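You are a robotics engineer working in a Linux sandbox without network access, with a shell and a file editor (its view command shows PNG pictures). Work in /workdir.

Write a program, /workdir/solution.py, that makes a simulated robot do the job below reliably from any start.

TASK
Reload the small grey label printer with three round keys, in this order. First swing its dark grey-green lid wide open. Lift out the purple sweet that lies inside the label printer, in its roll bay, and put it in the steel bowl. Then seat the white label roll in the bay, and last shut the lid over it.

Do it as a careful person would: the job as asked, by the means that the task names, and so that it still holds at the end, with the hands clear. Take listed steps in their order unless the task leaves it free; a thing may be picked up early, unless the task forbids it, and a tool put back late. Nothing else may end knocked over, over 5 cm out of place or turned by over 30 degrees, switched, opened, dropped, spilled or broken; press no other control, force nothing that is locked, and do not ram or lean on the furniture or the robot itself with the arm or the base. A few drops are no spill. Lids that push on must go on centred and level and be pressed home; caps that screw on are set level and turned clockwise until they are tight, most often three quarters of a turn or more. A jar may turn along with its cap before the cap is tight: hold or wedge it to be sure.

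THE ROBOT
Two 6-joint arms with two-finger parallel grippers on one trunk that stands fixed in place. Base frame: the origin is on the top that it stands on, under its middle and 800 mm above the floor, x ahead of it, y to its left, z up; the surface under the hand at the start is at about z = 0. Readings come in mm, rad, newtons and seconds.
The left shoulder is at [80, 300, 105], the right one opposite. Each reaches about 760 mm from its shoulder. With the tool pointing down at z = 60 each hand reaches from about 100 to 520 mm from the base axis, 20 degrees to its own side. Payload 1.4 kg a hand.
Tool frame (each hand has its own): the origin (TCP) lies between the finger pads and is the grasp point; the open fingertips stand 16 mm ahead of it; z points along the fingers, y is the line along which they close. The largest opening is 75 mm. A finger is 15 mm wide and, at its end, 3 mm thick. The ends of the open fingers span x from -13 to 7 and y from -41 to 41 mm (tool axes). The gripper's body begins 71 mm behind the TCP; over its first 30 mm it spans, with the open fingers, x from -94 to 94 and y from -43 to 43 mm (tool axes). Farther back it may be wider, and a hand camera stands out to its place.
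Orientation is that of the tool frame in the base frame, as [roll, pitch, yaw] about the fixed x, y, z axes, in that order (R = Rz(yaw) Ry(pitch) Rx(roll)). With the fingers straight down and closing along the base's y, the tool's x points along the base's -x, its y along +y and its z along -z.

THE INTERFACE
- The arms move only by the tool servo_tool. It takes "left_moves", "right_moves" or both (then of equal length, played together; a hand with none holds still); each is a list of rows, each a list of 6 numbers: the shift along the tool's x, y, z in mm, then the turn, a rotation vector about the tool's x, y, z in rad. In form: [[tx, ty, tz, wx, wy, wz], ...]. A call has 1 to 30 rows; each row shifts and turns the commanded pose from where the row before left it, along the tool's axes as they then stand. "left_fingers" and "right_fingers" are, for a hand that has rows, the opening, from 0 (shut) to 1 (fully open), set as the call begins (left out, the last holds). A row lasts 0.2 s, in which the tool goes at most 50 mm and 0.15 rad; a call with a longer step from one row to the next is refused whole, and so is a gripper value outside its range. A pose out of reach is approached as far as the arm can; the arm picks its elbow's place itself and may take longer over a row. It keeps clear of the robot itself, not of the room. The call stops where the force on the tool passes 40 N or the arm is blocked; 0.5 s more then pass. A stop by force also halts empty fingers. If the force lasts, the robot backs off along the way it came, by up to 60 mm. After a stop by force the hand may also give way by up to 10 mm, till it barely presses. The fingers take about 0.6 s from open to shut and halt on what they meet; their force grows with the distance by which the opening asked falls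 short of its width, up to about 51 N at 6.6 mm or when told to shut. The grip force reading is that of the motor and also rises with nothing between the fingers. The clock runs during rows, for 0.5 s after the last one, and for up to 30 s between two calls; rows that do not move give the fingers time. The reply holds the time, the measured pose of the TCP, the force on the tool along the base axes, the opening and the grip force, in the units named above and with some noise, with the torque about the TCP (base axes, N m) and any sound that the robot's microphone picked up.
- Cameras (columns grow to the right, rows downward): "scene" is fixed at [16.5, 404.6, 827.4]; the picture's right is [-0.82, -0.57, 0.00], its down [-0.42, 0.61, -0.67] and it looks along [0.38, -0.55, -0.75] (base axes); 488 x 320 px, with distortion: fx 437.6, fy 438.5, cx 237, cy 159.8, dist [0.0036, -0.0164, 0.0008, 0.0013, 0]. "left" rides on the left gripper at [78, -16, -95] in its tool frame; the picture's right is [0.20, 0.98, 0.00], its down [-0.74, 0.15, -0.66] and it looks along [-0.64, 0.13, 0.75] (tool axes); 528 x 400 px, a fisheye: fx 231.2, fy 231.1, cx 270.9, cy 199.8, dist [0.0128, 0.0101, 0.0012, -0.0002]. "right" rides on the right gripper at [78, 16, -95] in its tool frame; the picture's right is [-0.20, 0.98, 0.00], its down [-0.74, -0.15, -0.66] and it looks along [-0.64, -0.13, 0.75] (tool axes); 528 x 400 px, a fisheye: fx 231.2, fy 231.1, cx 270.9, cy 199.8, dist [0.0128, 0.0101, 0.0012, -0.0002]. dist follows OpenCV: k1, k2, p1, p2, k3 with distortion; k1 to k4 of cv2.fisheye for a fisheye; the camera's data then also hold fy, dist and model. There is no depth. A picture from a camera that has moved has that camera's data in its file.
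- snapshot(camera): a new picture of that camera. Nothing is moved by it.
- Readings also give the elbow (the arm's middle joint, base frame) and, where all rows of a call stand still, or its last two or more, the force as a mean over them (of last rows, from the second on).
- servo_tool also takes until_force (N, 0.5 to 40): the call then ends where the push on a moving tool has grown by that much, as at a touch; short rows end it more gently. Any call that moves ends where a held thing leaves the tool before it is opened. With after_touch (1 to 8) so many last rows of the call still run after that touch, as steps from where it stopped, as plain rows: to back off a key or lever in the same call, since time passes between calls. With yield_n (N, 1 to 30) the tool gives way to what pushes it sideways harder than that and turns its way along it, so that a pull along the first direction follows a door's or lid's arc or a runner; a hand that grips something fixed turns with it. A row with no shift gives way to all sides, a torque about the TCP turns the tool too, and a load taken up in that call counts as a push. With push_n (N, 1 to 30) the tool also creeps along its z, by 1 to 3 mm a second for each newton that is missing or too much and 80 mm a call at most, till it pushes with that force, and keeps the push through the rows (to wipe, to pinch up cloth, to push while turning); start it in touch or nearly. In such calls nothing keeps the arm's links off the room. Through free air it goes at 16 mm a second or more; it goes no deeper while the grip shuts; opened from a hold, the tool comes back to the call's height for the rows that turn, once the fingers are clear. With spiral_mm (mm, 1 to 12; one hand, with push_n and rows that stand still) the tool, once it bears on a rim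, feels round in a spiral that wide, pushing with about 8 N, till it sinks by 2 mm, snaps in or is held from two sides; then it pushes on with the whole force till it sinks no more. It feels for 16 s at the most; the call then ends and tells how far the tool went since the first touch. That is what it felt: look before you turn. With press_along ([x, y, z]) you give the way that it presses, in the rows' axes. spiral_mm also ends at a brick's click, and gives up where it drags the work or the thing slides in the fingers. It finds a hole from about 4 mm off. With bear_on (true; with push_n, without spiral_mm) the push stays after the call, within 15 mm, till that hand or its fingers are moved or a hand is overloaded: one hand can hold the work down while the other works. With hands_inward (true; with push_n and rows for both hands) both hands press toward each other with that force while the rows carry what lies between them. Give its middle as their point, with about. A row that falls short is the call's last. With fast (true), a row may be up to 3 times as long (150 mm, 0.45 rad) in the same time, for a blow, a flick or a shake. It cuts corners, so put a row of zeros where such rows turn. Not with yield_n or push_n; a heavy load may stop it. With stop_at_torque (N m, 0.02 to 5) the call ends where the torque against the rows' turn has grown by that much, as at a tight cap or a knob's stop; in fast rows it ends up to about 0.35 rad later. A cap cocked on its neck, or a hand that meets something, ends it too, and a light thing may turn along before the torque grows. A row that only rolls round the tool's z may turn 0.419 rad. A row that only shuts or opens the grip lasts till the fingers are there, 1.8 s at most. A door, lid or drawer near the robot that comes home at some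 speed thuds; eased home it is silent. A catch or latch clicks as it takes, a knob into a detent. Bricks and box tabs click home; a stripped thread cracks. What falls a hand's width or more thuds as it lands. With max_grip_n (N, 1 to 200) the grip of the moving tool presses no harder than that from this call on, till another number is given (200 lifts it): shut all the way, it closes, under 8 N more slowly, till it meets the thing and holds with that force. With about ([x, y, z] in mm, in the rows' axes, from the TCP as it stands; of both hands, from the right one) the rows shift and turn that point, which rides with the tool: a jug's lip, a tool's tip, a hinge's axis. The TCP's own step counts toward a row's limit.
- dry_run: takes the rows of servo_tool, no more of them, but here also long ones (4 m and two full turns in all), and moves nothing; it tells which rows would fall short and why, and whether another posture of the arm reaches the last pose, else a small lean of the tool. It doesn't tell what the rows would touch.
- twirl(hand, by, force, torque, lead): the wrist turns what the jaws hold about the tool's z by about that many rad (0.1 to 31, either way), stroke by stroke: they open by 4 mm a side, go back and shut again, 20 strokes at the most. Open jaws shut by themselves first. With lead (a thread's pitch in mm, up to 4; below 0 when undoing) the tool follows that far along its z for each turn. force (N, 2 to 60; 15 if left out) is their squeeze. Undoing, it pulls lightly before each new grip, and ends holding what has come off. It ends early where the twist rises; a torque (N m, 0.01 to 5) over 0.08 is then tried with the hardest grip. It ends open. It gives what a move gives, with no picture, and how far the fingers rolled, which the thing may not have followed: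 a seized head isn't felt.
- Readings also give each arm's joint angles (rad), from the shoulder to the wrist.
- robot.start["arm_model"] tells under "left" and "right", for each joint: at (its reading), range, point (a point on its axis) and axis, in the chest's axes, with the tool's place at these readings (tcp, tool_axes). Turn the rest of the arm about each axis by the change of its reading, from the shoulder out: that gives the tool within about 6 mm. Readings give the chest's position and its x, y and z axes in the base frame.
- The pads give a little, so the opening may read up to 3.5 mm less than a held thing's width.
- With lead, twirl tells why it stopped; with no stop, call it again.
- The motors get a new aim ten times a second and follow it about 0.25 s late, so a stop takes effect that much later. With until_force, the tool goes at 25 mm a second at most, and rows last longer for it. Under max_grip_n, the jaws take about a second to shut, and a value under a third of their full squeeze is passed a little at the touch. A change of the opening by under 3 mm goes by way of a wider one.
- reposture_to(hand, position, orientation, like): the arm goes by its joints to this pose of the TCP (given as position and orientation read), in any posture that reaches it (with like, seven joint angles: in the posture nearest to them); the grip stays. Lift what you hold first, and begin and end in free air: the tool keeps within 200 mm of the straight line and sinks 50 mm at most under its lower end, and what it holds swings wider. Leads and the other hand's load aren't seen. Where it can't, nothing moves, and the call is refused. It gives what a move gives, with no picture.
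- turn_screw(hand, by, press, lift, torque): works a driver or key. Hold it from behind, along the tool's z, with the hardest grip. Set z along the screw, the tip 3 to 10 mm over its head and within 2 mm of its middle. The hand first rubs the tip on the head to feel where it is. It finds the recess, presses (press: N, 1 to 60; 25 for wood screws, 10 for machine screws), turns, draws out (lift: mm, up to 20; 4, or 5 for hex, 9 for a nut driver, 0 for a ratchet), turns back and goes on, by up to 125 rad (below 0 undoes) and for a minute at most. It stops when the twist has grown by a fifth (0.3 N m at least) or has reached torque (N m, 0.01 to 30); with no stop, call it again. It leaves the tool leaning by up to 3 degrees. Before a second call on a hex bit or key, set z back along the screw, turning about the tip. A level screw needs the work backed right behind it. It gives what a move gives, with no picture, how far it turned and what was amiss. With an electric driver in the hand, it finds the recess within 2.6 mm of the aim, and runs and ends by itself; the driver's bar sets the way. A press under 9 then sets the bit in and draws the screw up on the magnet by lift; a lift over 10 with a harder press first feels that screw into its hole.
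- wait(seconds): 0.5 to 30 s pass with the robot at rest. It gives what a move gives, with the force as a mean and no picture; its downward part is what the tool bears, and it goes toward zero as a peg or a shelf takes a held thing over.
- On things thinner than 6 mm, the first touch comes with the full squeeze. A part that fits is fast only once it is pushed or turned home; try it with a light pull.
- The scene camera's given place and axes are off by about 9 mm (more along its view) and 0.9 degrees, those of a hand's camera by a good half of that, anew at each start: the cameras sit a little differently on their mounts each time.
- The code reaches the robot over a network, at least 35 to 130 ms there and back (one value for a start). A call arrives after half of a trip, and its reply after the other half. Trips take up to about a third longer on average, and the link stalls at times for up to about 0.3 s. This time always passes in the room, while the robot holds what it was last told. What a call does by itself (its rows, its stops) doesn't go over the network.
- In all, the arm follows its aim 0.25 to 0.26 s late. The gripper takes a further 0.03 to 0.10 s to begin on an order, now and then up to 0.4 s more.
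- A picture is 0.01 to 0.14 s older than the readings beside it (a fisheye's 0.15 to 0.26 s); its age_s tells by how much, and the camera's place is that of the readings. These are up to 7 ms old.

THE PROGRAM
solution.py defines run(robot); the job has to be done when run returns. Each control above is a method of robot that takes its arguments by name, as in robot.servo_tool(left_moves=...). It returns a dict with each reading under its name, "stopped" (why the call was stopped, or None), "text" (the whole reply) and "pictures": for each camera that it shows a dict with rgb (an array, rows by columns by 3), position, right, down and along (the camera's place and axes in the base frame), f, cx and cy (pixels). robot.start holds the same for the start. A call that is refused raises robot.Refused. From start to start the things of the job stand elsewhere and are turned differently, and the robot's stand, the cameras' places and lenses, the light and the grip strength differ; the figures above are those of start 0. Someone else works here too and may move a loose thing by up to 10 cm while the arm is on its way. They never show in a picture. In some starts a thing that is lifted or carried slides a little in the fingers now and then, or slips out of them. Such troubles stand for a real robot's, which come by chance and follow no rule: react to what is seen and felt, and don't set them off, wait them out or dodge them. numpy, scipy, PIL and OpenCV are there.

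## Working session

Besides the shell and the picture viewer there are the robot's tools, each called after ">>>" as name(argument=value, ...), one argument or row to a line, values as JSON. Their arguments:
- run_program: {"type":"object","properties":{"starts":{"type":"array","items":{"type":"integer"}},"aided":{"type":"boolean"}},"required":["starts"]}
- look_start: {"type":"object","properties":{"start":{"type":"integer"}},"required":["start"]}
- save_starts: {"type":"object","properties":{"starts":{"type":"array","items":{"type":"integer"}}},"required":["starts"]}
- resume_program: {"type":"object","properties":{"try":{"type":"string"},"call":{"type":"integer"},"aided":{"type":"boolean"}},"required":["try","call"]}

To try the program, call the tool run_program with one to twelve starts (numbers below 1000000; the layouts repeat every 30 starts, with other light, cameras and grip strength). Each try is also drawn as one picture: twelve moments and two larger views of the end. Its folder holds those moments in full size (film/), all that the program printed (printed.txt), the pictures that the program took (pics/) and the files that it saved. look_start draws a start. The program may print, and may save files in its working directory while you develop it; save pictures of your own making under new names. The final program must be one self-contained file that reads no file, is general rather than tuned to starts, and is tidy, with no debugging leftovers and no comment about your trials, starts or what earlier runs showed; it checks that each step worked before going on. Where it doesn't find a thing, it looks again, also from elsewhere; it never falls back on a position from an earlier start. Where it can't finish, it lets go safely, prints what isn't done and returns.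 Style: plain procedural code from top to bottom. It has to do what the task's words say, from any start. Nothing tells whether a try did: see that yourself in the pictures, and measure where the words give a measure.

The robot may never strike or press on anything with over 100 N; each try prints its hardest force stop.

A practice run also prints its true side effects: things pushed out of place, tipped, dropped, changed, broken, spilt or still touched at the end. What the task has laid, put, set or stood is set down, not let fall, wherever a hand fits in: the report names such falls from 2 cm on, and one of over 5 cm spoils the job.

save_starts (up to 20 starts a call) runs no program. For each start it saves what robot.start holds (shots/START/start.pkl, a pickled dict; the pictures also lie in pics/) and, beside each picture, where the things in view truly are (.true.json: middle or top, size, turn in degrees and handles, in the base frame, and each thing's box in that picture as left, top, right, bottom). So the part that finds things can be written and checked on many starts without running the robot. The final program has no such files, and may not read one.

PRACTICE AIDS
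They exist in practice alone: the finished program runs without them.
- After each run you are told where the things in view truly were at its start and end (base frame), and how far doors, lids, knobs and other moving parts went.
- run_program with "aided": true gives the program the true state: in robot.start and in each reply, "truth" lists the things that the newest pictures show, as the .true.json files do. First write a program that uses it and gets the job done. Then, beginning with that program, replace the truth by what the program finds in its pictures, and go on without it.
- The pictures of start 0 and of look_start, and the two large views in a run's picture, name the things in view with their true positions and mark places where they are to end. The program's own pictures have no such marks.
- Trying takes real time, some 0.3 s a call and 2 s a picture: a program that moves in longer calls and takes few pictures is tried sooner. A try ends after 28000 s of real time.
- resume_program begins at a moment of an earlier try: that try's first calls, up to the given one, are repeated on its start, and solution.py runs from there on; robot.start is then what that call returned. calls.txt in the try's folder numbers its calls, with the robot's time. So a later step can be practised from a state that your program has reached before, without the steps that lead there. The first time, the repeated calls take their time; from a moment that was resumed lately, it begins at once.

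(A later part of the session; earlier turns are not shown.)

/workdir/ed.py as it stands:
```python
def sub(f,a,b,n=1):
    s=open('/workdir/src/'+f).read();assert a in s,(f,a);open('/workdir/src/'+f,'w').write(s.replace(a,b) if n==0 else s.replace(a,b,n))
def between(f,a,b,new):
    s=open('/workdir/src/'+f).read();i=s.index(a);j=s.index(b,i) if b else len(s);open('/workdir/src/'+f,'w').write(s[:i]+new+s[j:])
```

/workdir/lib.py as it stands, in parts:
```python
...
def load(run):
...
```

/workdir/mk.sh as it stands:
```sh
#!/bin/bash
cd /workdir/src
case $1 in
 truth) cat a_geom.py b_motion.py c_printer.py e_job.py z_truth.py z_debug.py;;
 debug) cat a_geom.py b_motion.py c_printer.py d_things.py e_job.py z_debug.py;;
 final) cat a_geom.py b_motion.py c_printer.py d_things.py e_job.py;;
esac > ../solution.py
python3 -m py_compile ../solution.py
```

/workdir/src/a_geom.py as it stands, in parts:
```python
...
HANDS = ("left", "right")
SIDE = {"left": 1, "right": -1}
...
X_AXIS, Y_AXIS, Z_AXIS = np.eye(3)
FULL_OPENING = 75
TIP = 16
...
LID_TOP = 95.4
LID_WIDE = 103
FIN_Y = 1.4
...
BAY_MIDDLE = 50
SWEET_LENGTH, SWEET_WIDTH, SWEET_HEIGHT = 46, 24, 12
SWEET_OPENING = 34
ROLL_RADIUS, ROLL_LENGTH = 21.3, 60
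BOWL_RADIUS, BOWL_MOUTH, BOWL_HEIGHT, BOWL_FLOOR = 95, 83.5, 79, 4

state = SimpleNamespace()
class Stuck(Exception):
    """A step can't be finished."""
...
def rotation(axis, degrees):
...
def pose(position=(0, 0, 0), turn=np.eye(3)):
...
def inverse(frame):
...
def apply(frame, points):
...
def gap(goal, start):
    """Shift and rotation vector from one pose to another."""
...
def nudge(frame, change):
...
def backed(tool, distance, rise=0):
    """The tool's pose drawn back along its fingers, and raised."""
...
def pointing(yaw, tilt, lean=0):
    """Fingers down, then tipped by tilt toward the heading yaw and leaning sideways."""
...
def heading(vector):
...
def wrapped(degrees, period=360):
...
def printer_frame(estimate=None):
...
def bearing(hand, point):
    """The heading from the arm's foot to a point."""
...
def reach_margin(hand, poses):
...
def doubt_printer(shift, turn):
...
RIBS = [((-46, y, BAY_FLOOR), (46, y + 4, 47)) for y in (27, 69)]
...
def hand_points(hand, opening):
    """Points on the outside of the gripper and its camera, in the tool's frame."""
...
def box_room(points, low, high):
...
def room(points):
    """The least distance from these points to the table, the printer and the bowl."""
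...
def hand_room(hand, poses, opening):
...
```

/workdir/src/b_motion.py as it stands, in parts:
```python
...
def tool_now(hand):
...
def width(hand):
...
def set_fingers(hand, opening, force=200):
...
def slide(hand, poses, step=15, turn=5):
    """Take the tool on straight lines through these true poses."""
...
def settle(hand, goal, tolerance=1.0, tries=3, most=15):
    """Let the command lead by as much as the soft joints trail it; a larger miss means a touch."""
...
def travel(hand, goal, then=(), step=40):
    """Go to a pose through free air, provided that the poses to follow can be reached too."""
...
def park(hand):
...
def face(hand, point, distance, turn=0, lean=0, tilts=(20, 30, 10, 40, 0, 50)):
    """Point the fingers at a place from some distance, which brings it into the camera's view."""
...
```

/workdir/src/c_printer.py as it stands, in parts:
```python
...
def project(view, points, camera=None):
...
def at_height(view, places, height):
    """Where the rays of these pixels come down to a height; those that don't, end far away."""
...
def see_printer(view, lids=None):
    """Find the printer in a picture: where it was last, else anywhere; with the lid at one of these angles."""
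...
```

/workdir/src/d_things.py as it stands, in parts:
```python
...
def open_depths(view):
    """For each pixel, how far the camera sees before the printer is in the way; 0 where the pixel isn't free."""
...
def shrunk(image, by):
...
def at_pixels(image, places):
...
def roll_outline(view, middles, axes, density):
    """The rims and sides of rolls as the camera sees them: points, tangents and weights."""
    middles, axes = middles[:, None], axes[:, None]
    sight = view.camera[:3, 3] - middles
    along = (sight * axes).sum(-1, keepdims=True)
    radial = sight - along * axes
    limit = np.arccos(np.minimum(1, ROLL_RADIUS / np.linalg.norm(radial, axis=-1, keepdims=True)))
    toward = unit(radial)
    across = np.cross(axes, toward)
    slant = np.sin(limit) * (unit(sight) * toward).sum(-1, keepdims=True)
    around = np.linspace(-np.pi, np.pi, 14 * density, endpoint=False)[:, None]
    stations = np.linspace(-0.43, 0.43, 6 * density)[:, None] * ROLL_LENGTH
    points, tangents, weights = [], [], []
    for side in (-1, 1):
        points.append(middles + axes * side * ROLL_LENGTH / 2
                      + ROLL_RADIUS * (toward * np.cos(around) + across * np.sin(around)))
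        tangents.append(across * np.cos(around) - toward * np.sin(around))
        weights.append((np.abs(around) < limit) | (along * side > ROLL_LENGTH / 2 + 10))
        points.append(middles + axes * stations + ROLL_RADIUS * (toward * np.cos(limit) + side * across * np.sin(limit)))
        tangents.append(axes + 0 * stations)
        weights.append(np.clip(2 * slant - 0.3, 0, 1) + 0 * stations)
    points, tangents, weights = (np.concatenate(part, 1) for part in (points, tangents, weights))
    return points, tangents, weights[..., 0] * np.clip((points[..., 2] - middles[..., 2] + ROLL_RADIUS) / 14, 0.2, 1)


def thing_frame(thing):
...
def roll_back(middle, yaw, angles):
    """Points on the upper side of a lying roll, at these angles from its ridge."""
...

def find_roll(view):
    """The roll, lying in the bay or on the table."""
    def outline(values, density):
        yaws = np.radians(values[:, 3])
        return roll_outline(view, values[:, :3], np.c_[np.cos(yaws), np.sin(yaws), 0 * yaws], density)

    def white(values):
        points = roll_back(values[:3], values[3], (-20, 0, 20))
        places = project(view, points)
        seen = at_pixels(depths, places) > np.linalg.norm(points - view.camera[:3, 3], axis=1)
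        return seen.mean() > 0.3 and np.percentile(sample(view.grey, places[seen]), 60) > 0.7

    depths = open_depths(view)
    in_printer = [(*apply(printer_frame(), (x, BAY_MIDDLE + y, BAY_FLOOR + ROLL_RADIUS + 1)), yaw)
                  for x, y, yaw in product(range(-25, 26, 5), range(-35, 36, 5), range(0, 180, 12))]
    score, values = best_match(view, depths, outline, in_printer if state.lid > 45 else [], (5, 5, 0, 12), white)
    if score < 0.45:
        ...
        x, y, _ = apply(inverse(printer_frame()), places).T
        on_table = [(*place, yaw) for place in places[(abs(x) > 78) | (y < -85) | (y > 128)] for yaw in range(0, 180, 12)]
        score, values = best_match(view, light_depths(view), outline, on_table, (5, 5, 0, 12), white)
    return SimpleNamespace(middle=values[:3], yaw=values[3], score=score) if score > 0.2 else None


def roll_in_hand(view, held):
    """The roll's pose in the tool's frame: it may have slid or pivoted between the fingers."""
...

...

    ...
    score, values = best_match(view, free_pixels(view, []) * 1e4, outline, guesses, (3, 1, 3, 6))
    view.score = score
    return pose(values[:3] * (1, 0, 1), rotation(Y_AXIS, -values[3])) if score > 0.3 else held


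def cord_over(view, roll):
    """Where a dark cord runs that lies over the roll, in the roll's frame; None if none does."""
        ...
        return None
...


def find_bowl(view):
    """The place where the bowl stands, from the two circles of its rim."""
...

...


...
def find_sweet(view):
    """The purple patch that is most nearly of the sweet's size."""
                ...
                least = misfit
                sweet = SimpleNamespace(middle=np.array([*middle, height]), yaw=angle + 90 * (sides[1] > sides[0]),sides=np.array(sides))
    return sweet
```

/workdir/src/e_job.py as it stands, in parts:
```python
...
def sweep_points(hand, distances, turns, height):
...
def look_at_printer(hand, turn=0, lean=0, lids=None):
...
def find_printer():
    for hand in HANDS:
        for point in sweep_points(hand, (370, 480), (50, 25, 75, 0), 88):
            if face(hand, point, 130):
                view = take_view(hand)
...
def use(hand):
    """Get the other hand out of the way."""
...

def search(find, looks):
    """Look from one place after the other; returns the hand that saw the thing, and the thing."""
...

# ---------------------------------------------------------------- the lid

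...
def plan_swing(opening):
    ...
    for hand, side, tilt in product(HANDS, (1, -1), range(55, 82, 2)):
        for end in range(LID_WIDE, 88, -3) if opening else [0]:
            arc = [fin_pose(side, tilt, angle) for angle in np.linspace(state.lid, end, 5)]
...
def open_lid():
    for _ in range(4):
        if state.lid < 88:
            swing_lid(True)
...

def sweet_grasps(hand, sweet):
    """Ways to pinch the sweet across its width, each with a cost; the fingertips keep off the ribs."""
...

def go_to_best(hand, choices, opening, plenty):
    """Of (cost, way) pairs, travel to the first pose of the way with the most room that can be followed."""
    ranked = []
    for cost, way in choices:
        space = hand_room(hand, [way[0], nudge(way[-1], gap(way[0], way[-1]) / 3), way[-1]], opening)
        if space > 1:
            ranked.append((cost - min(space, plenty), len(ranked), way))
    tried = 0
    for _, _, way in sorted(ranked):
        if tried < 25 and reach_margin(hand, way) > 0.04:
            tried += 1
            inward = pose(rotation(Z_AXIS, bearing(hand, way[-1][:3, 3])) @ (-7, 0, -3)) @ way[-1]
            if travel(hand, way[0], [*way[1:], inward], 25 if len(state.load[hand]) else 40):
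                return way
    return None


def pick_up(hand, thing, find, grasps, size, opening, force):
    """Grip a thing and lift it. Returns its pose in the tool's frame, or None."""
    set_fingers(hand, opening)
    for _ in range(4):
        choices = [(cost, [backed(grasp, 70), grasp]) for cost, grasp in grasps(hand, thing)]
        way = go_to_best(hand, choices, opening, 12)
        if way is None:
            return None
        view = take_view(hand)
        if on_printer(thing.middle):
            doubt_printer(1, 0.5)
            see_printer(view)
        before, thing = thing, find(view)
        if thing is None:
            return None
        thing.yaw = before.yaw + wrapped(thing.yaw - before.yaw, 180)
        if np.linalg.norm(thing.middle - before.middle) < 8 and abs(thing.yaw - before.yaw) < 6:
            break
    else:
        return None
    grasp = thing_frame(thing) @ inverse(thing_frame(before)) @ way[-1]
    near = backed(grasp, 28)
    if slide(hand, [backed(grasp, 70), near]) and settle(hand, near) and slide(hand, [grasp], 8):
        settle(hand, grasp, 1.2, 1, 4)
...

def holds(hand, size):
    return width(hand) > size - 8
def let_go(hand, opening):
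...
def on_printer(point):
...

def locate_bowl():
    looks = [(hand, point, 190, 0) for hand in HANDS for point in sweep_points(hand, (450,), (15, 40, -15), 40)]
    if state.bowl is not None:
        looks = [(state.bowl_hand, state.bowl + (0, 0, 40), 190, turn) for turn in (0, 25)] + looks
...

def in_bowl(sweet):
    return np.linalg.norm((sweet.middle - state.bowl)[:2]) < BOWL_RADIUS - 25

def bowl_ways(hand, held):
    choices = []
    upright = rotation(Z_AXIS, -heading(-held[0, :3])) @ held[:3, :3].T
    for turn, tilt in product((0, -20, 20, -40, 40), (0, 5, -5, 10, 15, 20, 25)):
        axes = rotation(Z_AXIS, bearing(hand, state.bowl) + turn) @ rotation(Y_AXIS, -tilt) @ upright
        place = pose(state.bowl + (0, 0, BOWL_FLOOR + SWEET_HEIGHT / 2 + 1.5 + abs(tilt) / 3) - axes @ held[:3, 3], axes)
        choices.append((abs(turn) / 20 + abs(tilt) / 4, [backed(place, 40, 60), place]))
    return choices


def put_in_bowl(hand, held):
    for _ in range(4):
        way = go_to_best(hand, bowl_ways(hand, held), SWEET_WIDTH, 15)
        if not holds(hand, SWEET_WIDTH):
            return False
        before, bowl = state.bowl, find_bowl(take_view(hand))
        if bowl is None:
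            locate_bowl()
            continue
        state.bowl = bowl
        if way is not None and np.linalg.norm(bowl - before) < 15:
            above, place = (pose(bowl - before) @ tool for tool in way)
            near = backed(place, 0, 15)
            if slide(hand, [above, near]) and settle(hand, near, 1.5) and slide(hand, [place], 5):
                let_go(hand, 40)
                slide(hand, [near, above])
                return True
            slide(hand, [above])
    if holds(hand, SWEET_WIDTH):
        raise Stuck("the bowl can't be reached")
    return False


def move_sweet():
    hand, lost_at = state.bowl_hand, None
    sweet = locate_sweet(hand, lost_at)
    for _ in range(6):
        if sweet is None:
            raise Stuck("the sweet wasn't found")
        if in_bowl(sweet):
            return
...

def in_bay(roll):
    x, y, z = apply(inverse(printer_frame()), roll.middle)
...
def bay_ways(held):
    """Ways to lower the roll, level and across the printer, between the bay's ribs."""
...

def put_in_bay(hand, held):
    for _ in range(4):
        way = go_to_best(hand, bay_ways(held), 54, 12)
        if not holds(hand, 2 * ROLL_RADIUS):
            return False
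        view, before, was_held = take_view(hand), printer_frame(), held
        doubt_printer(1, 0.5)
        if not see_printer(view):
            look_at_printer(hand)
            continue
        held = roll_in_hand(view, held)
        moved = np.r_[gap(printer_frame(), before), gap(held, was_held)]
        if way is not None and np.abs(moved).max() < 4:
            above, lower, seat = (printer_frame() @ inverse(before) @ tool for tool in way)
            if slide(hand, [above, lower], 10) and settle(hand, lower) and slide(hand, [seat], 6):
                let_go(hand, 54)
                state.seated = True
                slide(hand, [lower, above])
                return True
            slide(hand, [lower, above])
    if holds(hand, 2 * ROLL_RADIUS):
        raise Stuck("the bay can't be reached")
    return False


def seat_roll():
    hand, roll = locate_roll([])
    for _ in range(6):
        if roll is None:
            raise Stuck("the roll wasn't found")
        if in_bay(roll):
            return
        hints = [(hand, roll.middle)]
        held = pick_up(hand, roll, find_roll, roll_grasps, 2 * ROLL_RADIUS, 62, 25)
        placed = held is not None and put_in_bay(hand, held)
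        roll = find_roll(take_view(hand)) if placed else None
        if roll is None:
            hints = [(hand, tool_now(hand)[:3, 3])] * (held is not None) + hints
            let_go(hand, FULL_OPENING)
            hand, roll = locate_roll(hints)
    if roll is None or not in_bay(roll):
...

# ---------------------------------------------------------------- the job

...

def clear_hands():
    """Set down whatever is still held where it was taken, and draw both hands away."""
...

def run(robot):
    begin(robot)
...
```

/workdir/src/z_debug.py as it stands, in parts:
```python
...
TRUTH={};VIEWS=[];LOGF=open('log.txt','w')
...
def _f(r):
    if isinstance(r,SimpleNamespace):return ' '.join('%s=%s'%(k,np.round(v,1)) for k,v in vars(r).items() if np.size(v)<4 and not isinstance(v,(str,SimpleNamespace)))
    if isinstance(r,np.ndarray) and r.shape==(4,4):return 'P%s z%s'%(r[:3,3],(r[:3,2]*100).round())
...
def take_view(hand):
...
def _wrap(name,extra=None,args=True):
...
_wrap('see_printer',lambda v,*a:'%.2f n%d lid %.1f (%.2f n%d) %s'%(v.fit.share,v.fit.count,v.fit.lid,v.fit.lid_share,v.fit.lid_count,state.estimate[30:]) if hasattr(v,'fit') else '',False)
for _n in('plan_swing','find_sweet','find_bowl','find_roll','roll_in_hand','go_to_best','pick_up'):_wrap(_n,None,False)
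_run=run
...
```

View /workdir/m1.png

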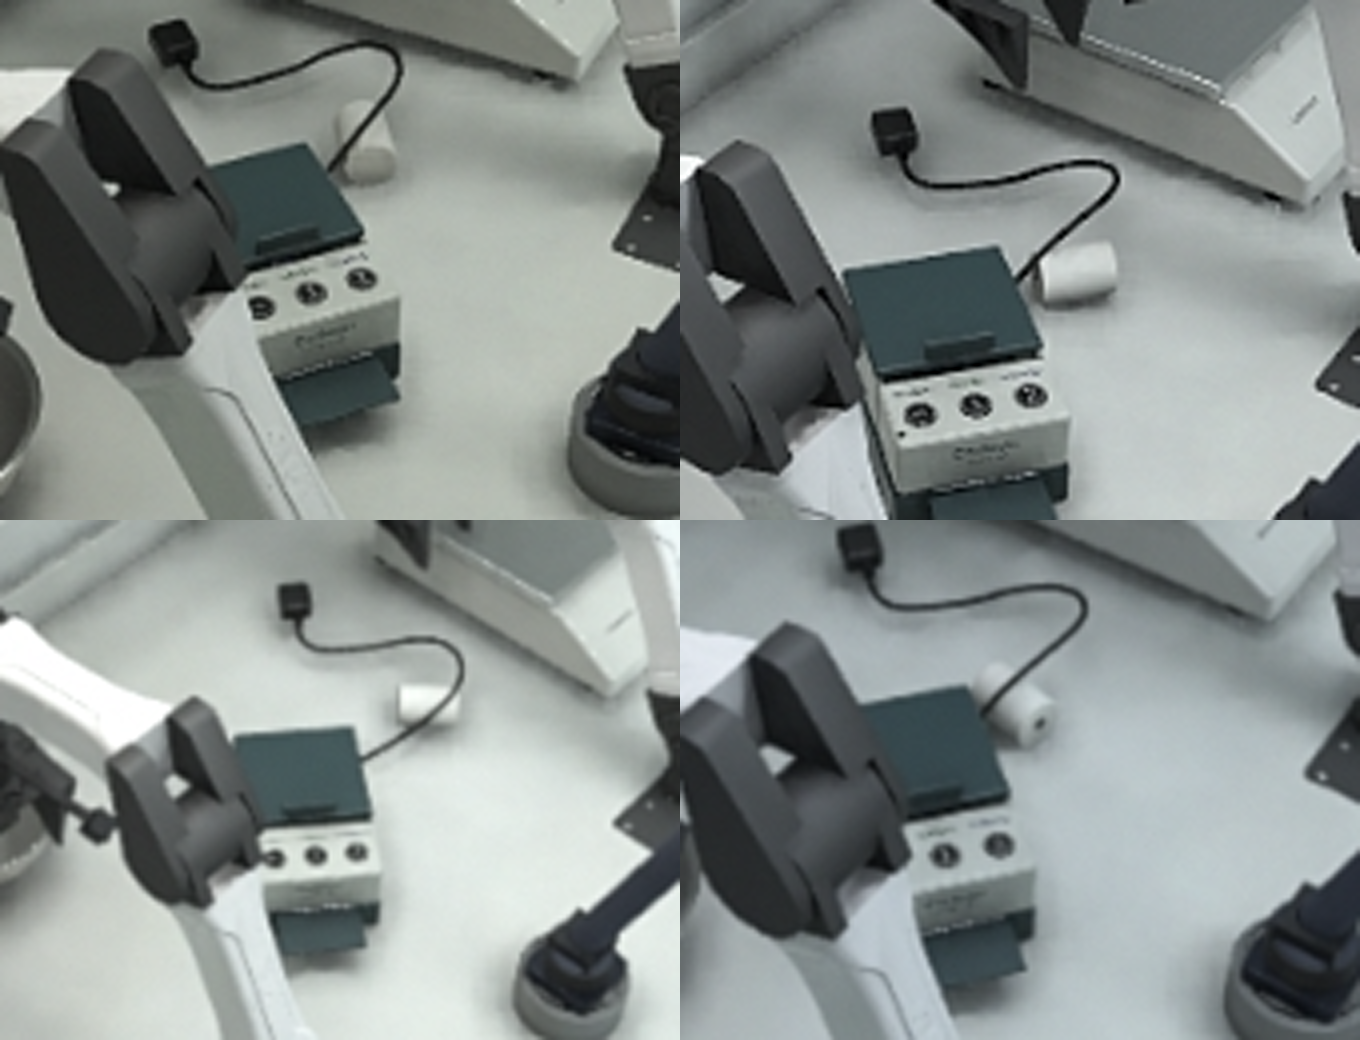

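View /workdir/m.png

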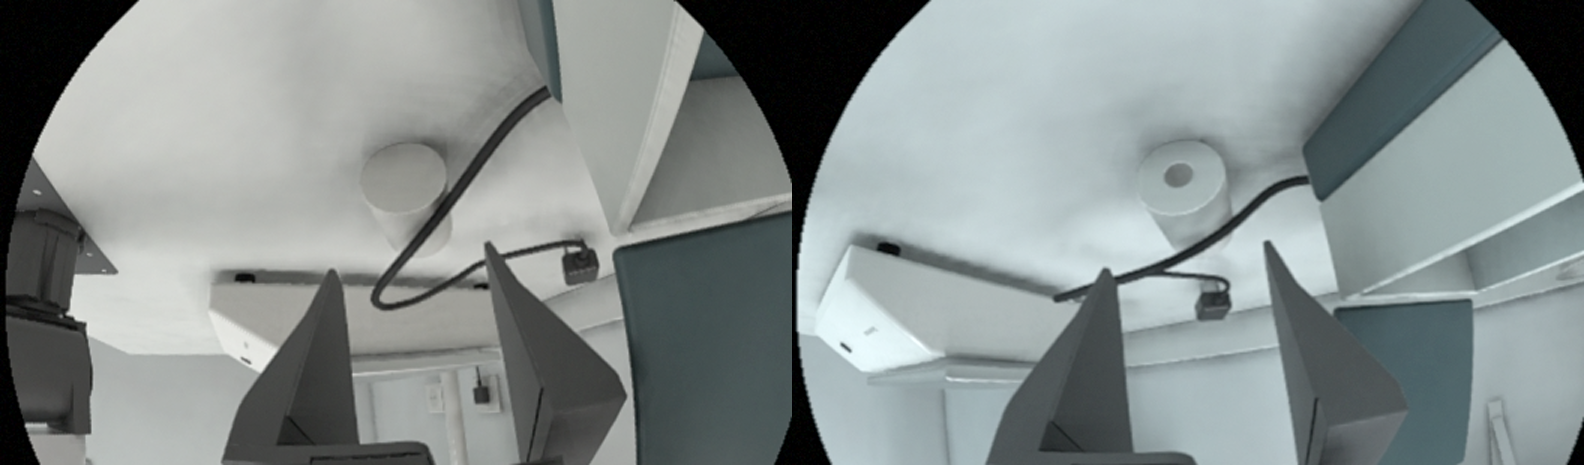

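```bash
cd /workdir && cp -r src src_bak1 && cat > t.py <<'E'
exec(open('ed.py').read())
# ---- detectors
sub('d_things.py',"    view.score = score\n    return pose(values","    return pose(values")
sub('d_things.py',"""    view.score = score
    return middle - (0, 0, BOWL_HEIGHT) if score > 0.0 else None""","""    return SimpleNamespace(middle=middle - (0, 0, BOWL_HEIGHT), score=score) if score > 0.2 else None""")
sub('d_things.py',",sides=np.array(sides))",")")
s=open('src/d_things.py').read()
i=s.index('def cord_over');j=s.index('def find_bowl')
s=s[:i]+s[j:]
new='''def cord_over(view, middle, yaw):
    """Points of a dark cord that lies over the roll; None if none does."""
    dark = (view.grey < 0.45) & (shrunk(open_depths(view), 5) > 1000)
    if at_pixels(dark, project(view, roll_back(middle, yaw, (-30, -15, 0, 15, 30)))).sum() < 2:
        return None
    points = at_height(view, np.argwhere(dark)[:, ::-1], 2 * ROLL_RADIUS + 4)
    return points[np.linalg.norm(points - middle, axis=1) < 110]


'''
s=s.replace('def find_roll',new+'def find_roll',1)
s=s.replace('''    return SimpleNamespace(middle=values[:3], yaw=values[3], score=score) if score > 0.2 else None
''','''    if score < 0.2:
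        return None
    return SimpleNamespace(middle=values[:3], yaw=values[3], score=score, cord=cord_over(view, values[:3], values[3]))
''')
s=s.replace('''        on_table = [(*place, yaw) for place in places[(abs(x) > 78) | (y < -85) | (y > 128)] for yaw in range(0, 180, 12)]
''','''        places = places[(abs(x) > 78) | (y < -85) | (y > 128)]
        on_table = [(*place, yaw) for place, yaw in product(places, range(0, 180, 12))]
''')
s=s.replace('''        points.append(middles + axes * stations + ROLL_RADIUS * (toward * np.cos(limit) + side * across * np.sin(limit)))
''','''        points.append(middles + axes * stations
                      + ROLL_RADIUS * (toward * np.cos(limit) + side * across * np.sin(limit)))
''')
open('src/d_things.py','w').write(s)
sub('a_geom.py',"ROLL_RADIUS, ROLL_LENGTH = 21.3, 60\n","ROLL_RADIUS, ROLL_LENGTH = 21.3, 60\nROLL_OPENING = 62\n")

# ---- job
between('e_job.py','def search(','# ---------------------------------------------------------------- the lid','''def hands_for(point):
    """Both hands, the nearer one first."""
    return sorted(HANDS, key=lambda hand: np.linalg.norm(point - state.arms[hand].points[0]))


def sightings(find, looks):
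    """Look from one place after the other, and yield each hand that sees the thing, with the thing."""
    for hand, point, distance, turn in looks:
        use(hand)
        if face(hand, point, distance, turn):
            thing = find(take_view(hand))
            if thing is not None:
                yield hand, thing


def confirmed(find, looks, distance, tilts):
    """A faint outline may be a chance match: a closer look from another side has to show it at the same place."""
    for hand, thing in sightings(find, looks):
        for turn in (20, -20, 0):
            if thing is not None and face(hand, thing.middle, distance, turn, tilts=tilts):
                before, thing = thing, find(take_view(hand))
                if thing is not None and thing.score > 0.3 and np.linalg.norm(thing.middle - before.middle) < 20:
                    return thing
    return None


''')
between('e_job.py','def sweet_grasps','def holds(','''def go_to_best(hand, choices, opening, plenty):
    """Of (cost, way) pairs, travel to the first pose of the way with the most room that can be followed."""
    ranked = []
    for cost, way in choices:
        between = [nudge(end, gap(start, end) / 3) for start, end in zip(way, way[1:])]
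        space = hand_room(hand, way + between, opening)
        if space > 1:
            ranked.append((cost - min(space, plenty), len(ranked), way))
    tried = 0
    for _, _, way in sorted(ranked):
        if tried < 40 and reach_margin(hand, way) > 0.04:
            tried += 1
            inward = pose(rotation(Z_AXIS, bearing(hand, way[-1][:3, 3])) @ (-7, 0, -3)) @ way[-1]
            if travel(hand, way[0], [*way[1:], inward], 25 if len(state.load[hand]) else 40):
                return way
    return None


def approach(hand, thing, find, ways, opening):
    """Go to where the best way to a thing begins, and return that way, set right by a new look; or None."""
    use(hand)
    set_fingers(hand, opening)
    for _ in range(4):
        way = go_to_best(hand, ways(hand, thing), opening, 12)
        if way is None:
            return None
        view = take_view(hand)
        if on_printer(thing.middle):
            doubt_printer(1, 0.5)
            see_printer(view)
        seen, before = find(view), thing_frame(thing)
        if seen is None or np.linalg.norm(seen.middle - thing.middle) > 30:
            return None
        thing.middle, thing.yaw = seen.middle, thing.yaw + wrapped(seen.yaw - thing.yaw, 180)
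        change = gap(thing_frame(thing), before)
        if np.linalg.norm(change[:3]) < 8 and abs(change[5]) < 6:
            return [thing_frame(thing) @ inverse(before) @ tool for tool in way]
    return None


def pick_up(hand, thing, way, size, force):
    """Grip a thing at the end of this way and lift it. Returns its pose in the tool's frame, or None."""
    (above, grasp), opening = way, width(hand)
    near = backed(grasp, 28)
    if slide(hand, [above, near]) and settle(hand, near) and slide(hand, [grasp], 8):
        settle(hand, grasp, 1.2, 1, 4)
        set_fingers(hand, 0, force)
        if size - 8 < width(hand) < size + 6:
            held = inverse(tool_now(hand)) @ thing_frame(thing)
            held[1, 3] = 0
            state.origin[hand] = grasp
            state.load[hand] = apply(held, list(product((-30, 0, 30), (-size / 2, size / 2), (-size / 2, size / 2))))
            slide(hand, [backed(grasp, 5, 12), backed(grasp, 60, 15)], 10)
            if holds(hand, size):
                return held
    let_go(hand, opening)
    slide(hand, [above])
    return None


def put_back(hand):
    """Set down what the hand holds where it was taken."""
    origin = state.origin[hand]
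    if origin is not None and width(hand) > 12 and travel(hand, backed(origin, 60, 15), step=25):
        slide(hand, [backed(origin, 5, 12), origin], 8)
        let_go(hand, width(hand) + 12)
        slide(hand, [backed(origin, 70)])


''')
between('e_job.py','def locate_bowl','def in_bowl','''def locate_bowl(hints=()):
    looks = [(state.bowl_hand, point + (0, 0, 40), 190, 0) for point in hints]
    for distance, hand in product((450, 330), HANDS):
        looks += [(hand, point, 190, 0) for point in sweep_points(hand, (distance,), (15, 40, -15), 40)]
    bowl = confirmed(find_bowl, looks, 200, (25, 35, 15, 45))
    if bowl is None:
        raise Stuck("the bowl wasn't found")
    state.bowl = bowl.middle


def locate_sweet(hand, lost_at):
    bay = apply(printer_frame(), (0, BAY_MIDDLE, 50))
    front = wrapped(state.estimate[32] + 90 - bearing(hand, bay))
    looks = [(hand, bay, 115, np.clip(front + turn, -60, 60)) for turn in (0, 30)]
    around = [(hand, point, 170, 0) for point in sweep_points(hand, (350, 220, 450), (30, 55, 5, 80), 0)]
    under = [(hand, lost_at * (1, 1, 0), 170, 0)] if lost_at is not None else []
    looks = looks[:1] + under + looks[1:] + [(hand, state.bowl + (0, 0, 10), 140, 0)] + around
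    return next(sightings(find_sweet, looks), (hand, None))[1]


def sweet_ways(hand, sweet):
    """Ways to pinch the sweet across its width, each with a cost; the fingertips keep off the ribs."""
    choices = []
    tips = [(x, side * (SWEET_OPENING / 2 + 3), z) for x, z in ((-13, 8), (-7, TIP), (0, TIP), (7.5, TIP))
            for side in (-1, 1)]
    for flip, skew, ahead, tilt, lean in product((0, 180), range(-15, 16, 5), (0, 2, 4), range(5, 45, 5), (0, -8, 8)):
        yaw = sweet.yaw + flip + skew
        if abs(wrapped(yaw - bearing(hand, sweet.middle))) < 110:
            tip = sweet.middle + rotation(Z_AXIS, yaw)[:, 0] * ahead
            tip[2] = max(2, tip[2] - 6.5) + 7 * np.sin(np.radians(tilt))
            grasp = backed(pose(tip, pointing(yaw, tilt, lean)), TIP)
            to_ribs = min(box_room(apply(inverse(printer_frame()) @ grasp, tips), *rib) for rib in RIBS)
            cost = abs(skew) / 5 + ahead / 5 + abs(lean) / 3 + abs(tilt - 22) / 10 + 3 * max(0, 4 - to_ribs)
            choices.append((cost, [backed(grasp, 70), grasp]))
    return choices


''')
between('e_job.py','def bowl_ways','def in_bay','''def bowl_ways(hand, held):
    """Ways to lay the sweet, nearly flat, on the middle of the bowl's floor."""
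    choices = []
    upright = rotation(Z_AXIS, -heading(-held[0, :3])) @ held[:3, :3].T
    for turn, tilt in product((0, -20, 20, -40, 40), (0, 5, -5, 10, 15, 20, 25)):
        axes = rotation(Z_AXIS, bearing(hand, state.bowl) + turn) @ rotation(Y_AXIS, -tilt) @ upright
        middle = np.r_[state.bowl[:2], BOWL_FLOOR + SWEET_HEIGHT / 2 + 1.5 + abs(tilt) / 3 + state.bowl[2] / 2]
        place = pose(middle - axes @ held[:3, 3], axes)
        choices.append((abs(turn) / 20 + abs(tilt) / 4, [backed(place, 40, 60), place]))
    return choices


def put_in_bowl(hand, held):
    for _ in range(4):
        way = go_to_best(hand, bowl_ways(hand, held), SWEET_WIDTH, 15)
        if not holds(hand, SWEET_WIDTH):
            return False
        bowl = None if way is None else find_bowl(take_view(hand))
        if bowl is None or np.linalg.norm(bowl.middle - state.bowl) > 18:
            locate_bowl([state.bowl])
            continue
        above, place = (pose((bowl.middle - state.bowl) * (1, 1, 0.5)) @ tool for tool in way)
        near, state.bowl = backed(place, 0, 15), bowl.middle
        if slide(hand, [above, near]) and settle(hand, near, 1.5) and slide(hand, [place], 5):
            let_go(hand, 40)
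            slide(hand, [near, above])
            return True
        slide(hand, [above])
    if holds(hand, SWEET_WIDTH):
        raise Stuck("the bowl can't be reached")
    return False


def move_sweet():
    hand, lost_at = state.bowl_hand, None
    sweet = locate_sweet(hand, lost_at)
    for _ in range(8):
        if sweet is None:
            raise Stuck("the sweet wasn't found")
        if in_bowl(sweet):
            return
        way = approach(hand, sweet, find_sweet, sweet_ways, SWEET_OPENING)
        held = None if way is None else pick_up(hand, sweet, way, SWEET_WIDTH, 18)
        placed = held is not None and put_in_bowl(hand, held)
        sweet = find_sweet(take_view(hand)) if placed else None
        if sweet is None:
            lost_at = tool_now(hand)[:3, 3]
            let_go(hand, FULL_OPENING)
            sweet = locate_sweet(hand, lost_at)
    if sweet is None or not in_bowl(sweet):
        raise Stuck("the sweet can't be carried")


# ---------------------------------------------------------------- the roll

def locate_roll(hints):
    looks = [(hands_for(point)[0], point * (1, 1, 0), 150, 0) for point in hints]
    hands = sorted(HANDS, key=lambda hand: hand == state.bowl_hand)
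    for hand, distance in product(hands, (230, 370)):
        looks += [(hand, point, 165, 0) for point in sweep_points(hand, (distance,), (35, 75, -5), 0)]
    for hand, distance in product(hands, (300, 200, 400, 500)):
        looks += [(hand, point, 125, 15) for point in sweep_points(hand, (distance,), (20, 55, -15, 90), 0)]
    return confirmed(find_roll, looks, 100, (5, 10, 20, 30, 40))


def roll_ways(hand, roll):
    """Ways to grip the roll across its axis. What stands beyond it, outside the space between the arms,
    isn't known, so it costs to reach low into that."""
    choices, points = [], hand_points(hand, ROLL_OPENING)
    for flip, tilt, lean in product((0, 180), range(-10, 40, 5), range(-30, 31, 10)):
        if abs(wrapped(roll.yaw + flip - bearing(hand, roll.middle))) < 115:
            grasp = backed(pose(roll.middle, pointing(roll.yaw + flip, tilt, lean)), 6.5)
            body = apply(grasp, points)
            beyond = np.minimum(SIDE[hand] * (body[:, 1] - roll.middle[1]) - 45, 125 - body[:, 2]).max()
            cost = abs(tilt - 15) / 5 + max(0, 5 - tilt) + abs(lean) / 6 + max(0, beyond) / 2
            choices.append((cost, [backed(grasp, 70), grasp]))
    return choices


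def freeing_ways(hand, roll):
    """Ways to come down beyond one end of the roll, clear of the cord over it, to slide in and grip that end,
    and to draw the roll out from under the cord."""
    choices = []
    for end in (0, 180):
        frame = thing_frame(roll) @ pose(turn=rotation(Z_AXIS, end))
        cord = apply(inverse(frame), roll.cord)[:, :2]
        cord = cord[np.abs(cord[:, 1]) < ROLL_OPENING / 2 + 11]
        normal = np.linalg.eigh(np.cov(cord.T))[1][:, 0]
        normal *= np.sign(normal[0])
        draw = normal * (cord.mean(0) @ normal + np.abs(normal) @ (ROLL_LENGTH / 2, ROLL_RADIUS) + 30)
        entry = max(cord[:, 0].max() + 16, 17)
        if room(apply(frame, [(draw[0] + along, draw[1], 5) for along in (-30, 0, 30)])) < ROLL_RADIUS + 4:
            continue
        for (yaw, tilt), lean in product(((180, 35), (180, 30), (180, 25), (0, 5), (0, 10)), (0, -10, 10, -20, 20)):
            places = (entry, 0, 70), (entry, 0, 0), (17, 0, 0), (17 + draw[0], draw[1], 2)
            way = [backed(frame @ pose(place, pointing(yaw, tilt, lean)), 6.5) for place in places]
            choices.append((entry / 8 + abs(lean) / 5 + 4 * (yaw == 0), way))
    return choices


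def free_roll(hand, way):
    above, down, grasp, drawn = way
    near = backed(down, 0, 25)
    if slide(hand, [above, near]) and settle(hand, near) and slide(hand, [down, grasp], 6):
        settle(hand, grasp, 1.2, 1, 4)
        set_fingers(hand, 0, 25)
        if holds(hand, 2 * ROLL_RADIUS):
            slide(hand, [backed(grasp, 0, 2), drawn, backed(drawn, 0, -2)], 5)
        set_fingers(hand, ROLL_OPENING)
    slide(hand, [backed(tool_now(hand), 20, 55)])


''')
between('e_job.py','def put_in_bay','# ---------------------------------------------------------------- the job','''def put_in_bay(hand, held):
    for _ in range(5):
        way = go_to_best(hand, bay_ways(held), 54, 12)
        if not holds(hand, 2 * ROLL_RADIUS):
            return False
        view, before, was_held = take_view(hand), printer_frame(), held
        doubt_printer(1, 0.5)
        if not see_printer(view):
            way = None
            look_at_printer(hand, lids=[state.lid, 0])
        if state.lid < LID_OPEN:
            put_back(hand)
            return False
        held = roll_in_hand(view, held)
        moved = np.r_[gap(printer_frame(), before), gap(held, was_held)]
        if way is not None and np.abs(moved).max() < 4:
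            above, lower, seat = (printer_frame() @ inverse(before) @ tool for tool in way)
            if slide(hand, [above, lower], 10) and settle(hand, lower) and slide(hand, [seat], 6):
                let_go(hand, 54)
                state.seated = True
                slide(hand, [lower, above])
                return True
            slide(hand, [lower, above])
    if holds(hand, 2 * ROLL_RADIUS):
        raise Stuck("the bay can't be reached")
    return False


def seat_roll():
    roll, misses = locate_roll([]), 0
    for _ in range(10):
        if roll is None:
            raise Stuck("the roll wasn't found")
        if in_bay(roll):
            return
        open_lid()
        hand, placed = hands_for(roll.middle)[misses % 4 == 3], False
        way = approach(hand, roll, find_roll, roll_ways if roll.cord is None else freeing_ways, ROLL_OPENING)
        if way is None:
            misses += 1
        elif roll.cord is not None:
            free_roll(hand, way)
        else:
            held = pick_up(hand, roll, way, 2 * ROLL_RADIUS, 25)
            placed = held is not None and put_in_bay(hand, held)
        hints = [tool_now(hand)[:3, 3], roll.middle]
        roll = find_roll(take_view(hand)) if placed else None
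        if roll is None or not in_bay(roll):
            let_go(hand, FULL_OPENING)
            roll = locate_roll(hints)
    if roll is None or not in_bay(roll):
        raise Stuck("the roll can't be seated")


''')
sub('e_job.py','''    locate_bowl()
    use(others[0])''','''    locate_bowl()
    state.bowl_hand = hands_for(state.bowl)[0]
    use(others[0])''')
between('e_job.py','def clear_hands','def run(','')
sub('e_job.py','''    clear_hands()''','''    for hand in HANDS:
        put_back(hand)
        park(hand)''')
sub('e_job.py','state.lid < 88','state.lid < LID_OPEN',0)
sub('e_job.py','range(LID_WIDE, 88, -3)','range(LID_WIDE, LID_OPEN, -3)')
sub('a_geom.py','LID_WIDE = 103','LID_OPEN, LID_WIDE = 88, 103')
sub('z_debug.py',"for _n in('plan_swing','find_sweet','find_bowl','find_roll','roll_in_hand','go_to_best','pick_up'):_wrap(_n,None,False)",
"""def _tr(name):
    def f(v,*a):
        t=TRUTH.get(name);p=TRUTH.get('label printer')
        if not t or not p:return ''
        return 'TRUE %s %s'%(apply(printer_frame()@inverse(pose([*p['centre'][:2],0],rotation(Z_AXIS,p['yaw']))),t['centre']),t['yaw'])
    return f
for _n,_t in(('find_sweet',SWEETNAME),('find_bowl','steel mixing bowl'),('find_roll','label roll')):_wrap(_n,_tr(_t),False)
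for _n in('plan_swing','roll_in_hand','go_to_best','pick_up','free_roll'):_wrap(_n,None,False)""")
sub('z_debug.py',"if np.size(v)<4 and not isinstance(v,(str,SimpleNamespace)))","if v is not None and np.size(v)<4 and not isinstance(v,(str,SimpleNamespace)))+(' s%.2f'%r.score if hasattr(r,'score') else '')+(' CORD' if getattr(r,'cord',None) is not None else '')")
E
python3 t.py; cat src/z_truth.py
```

```text
def _mine(p):
    t=TRUTH['label printer'];return apply(printer_frame()@inverse(pose([*t['centre'][:2],0],rotation(Z_AXIS,t['yaw']))),p)
def _t(name,view):
    t=[t for t in view.truth if t['name']==name]
    if not t:return None
    t=t[0];uv=project(view,_mine(t['centre']))
    if not sample(view.free,uv[None],0)[0]:return None
    return SimpleNamespace(middle=_mine(t['centre']),yaw=t['yaw']+(90. if 'sweet' in name else 0.))
def find_sweet(view):return _t('purple sweet',view)
def find_roll(view):return _t('label roll',view)
def find_bowl(view):
    t=[t for t in view.truth if t['name']=='steel mixing bowl']
    return _mine(t[0]['centre'])*(1,1,0) if t else None
def roll_in_hand(view,held):return held
```

```bash
cd /workdir && cat > t.py <<'E'
exec(open('ed.py').read())
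sub('z_debug.py',"SWEETNAME","'purple sweet'")
sub('e_job.py','''            put_back(hand)
            return False
''','''            put_back(hand)
            break
''')
E
python3 t.py; ./mk.sh debug; python3 -m pyflakes solution.py 2>&1 | head
```

```text
python3.13: No module named pyflakes
```

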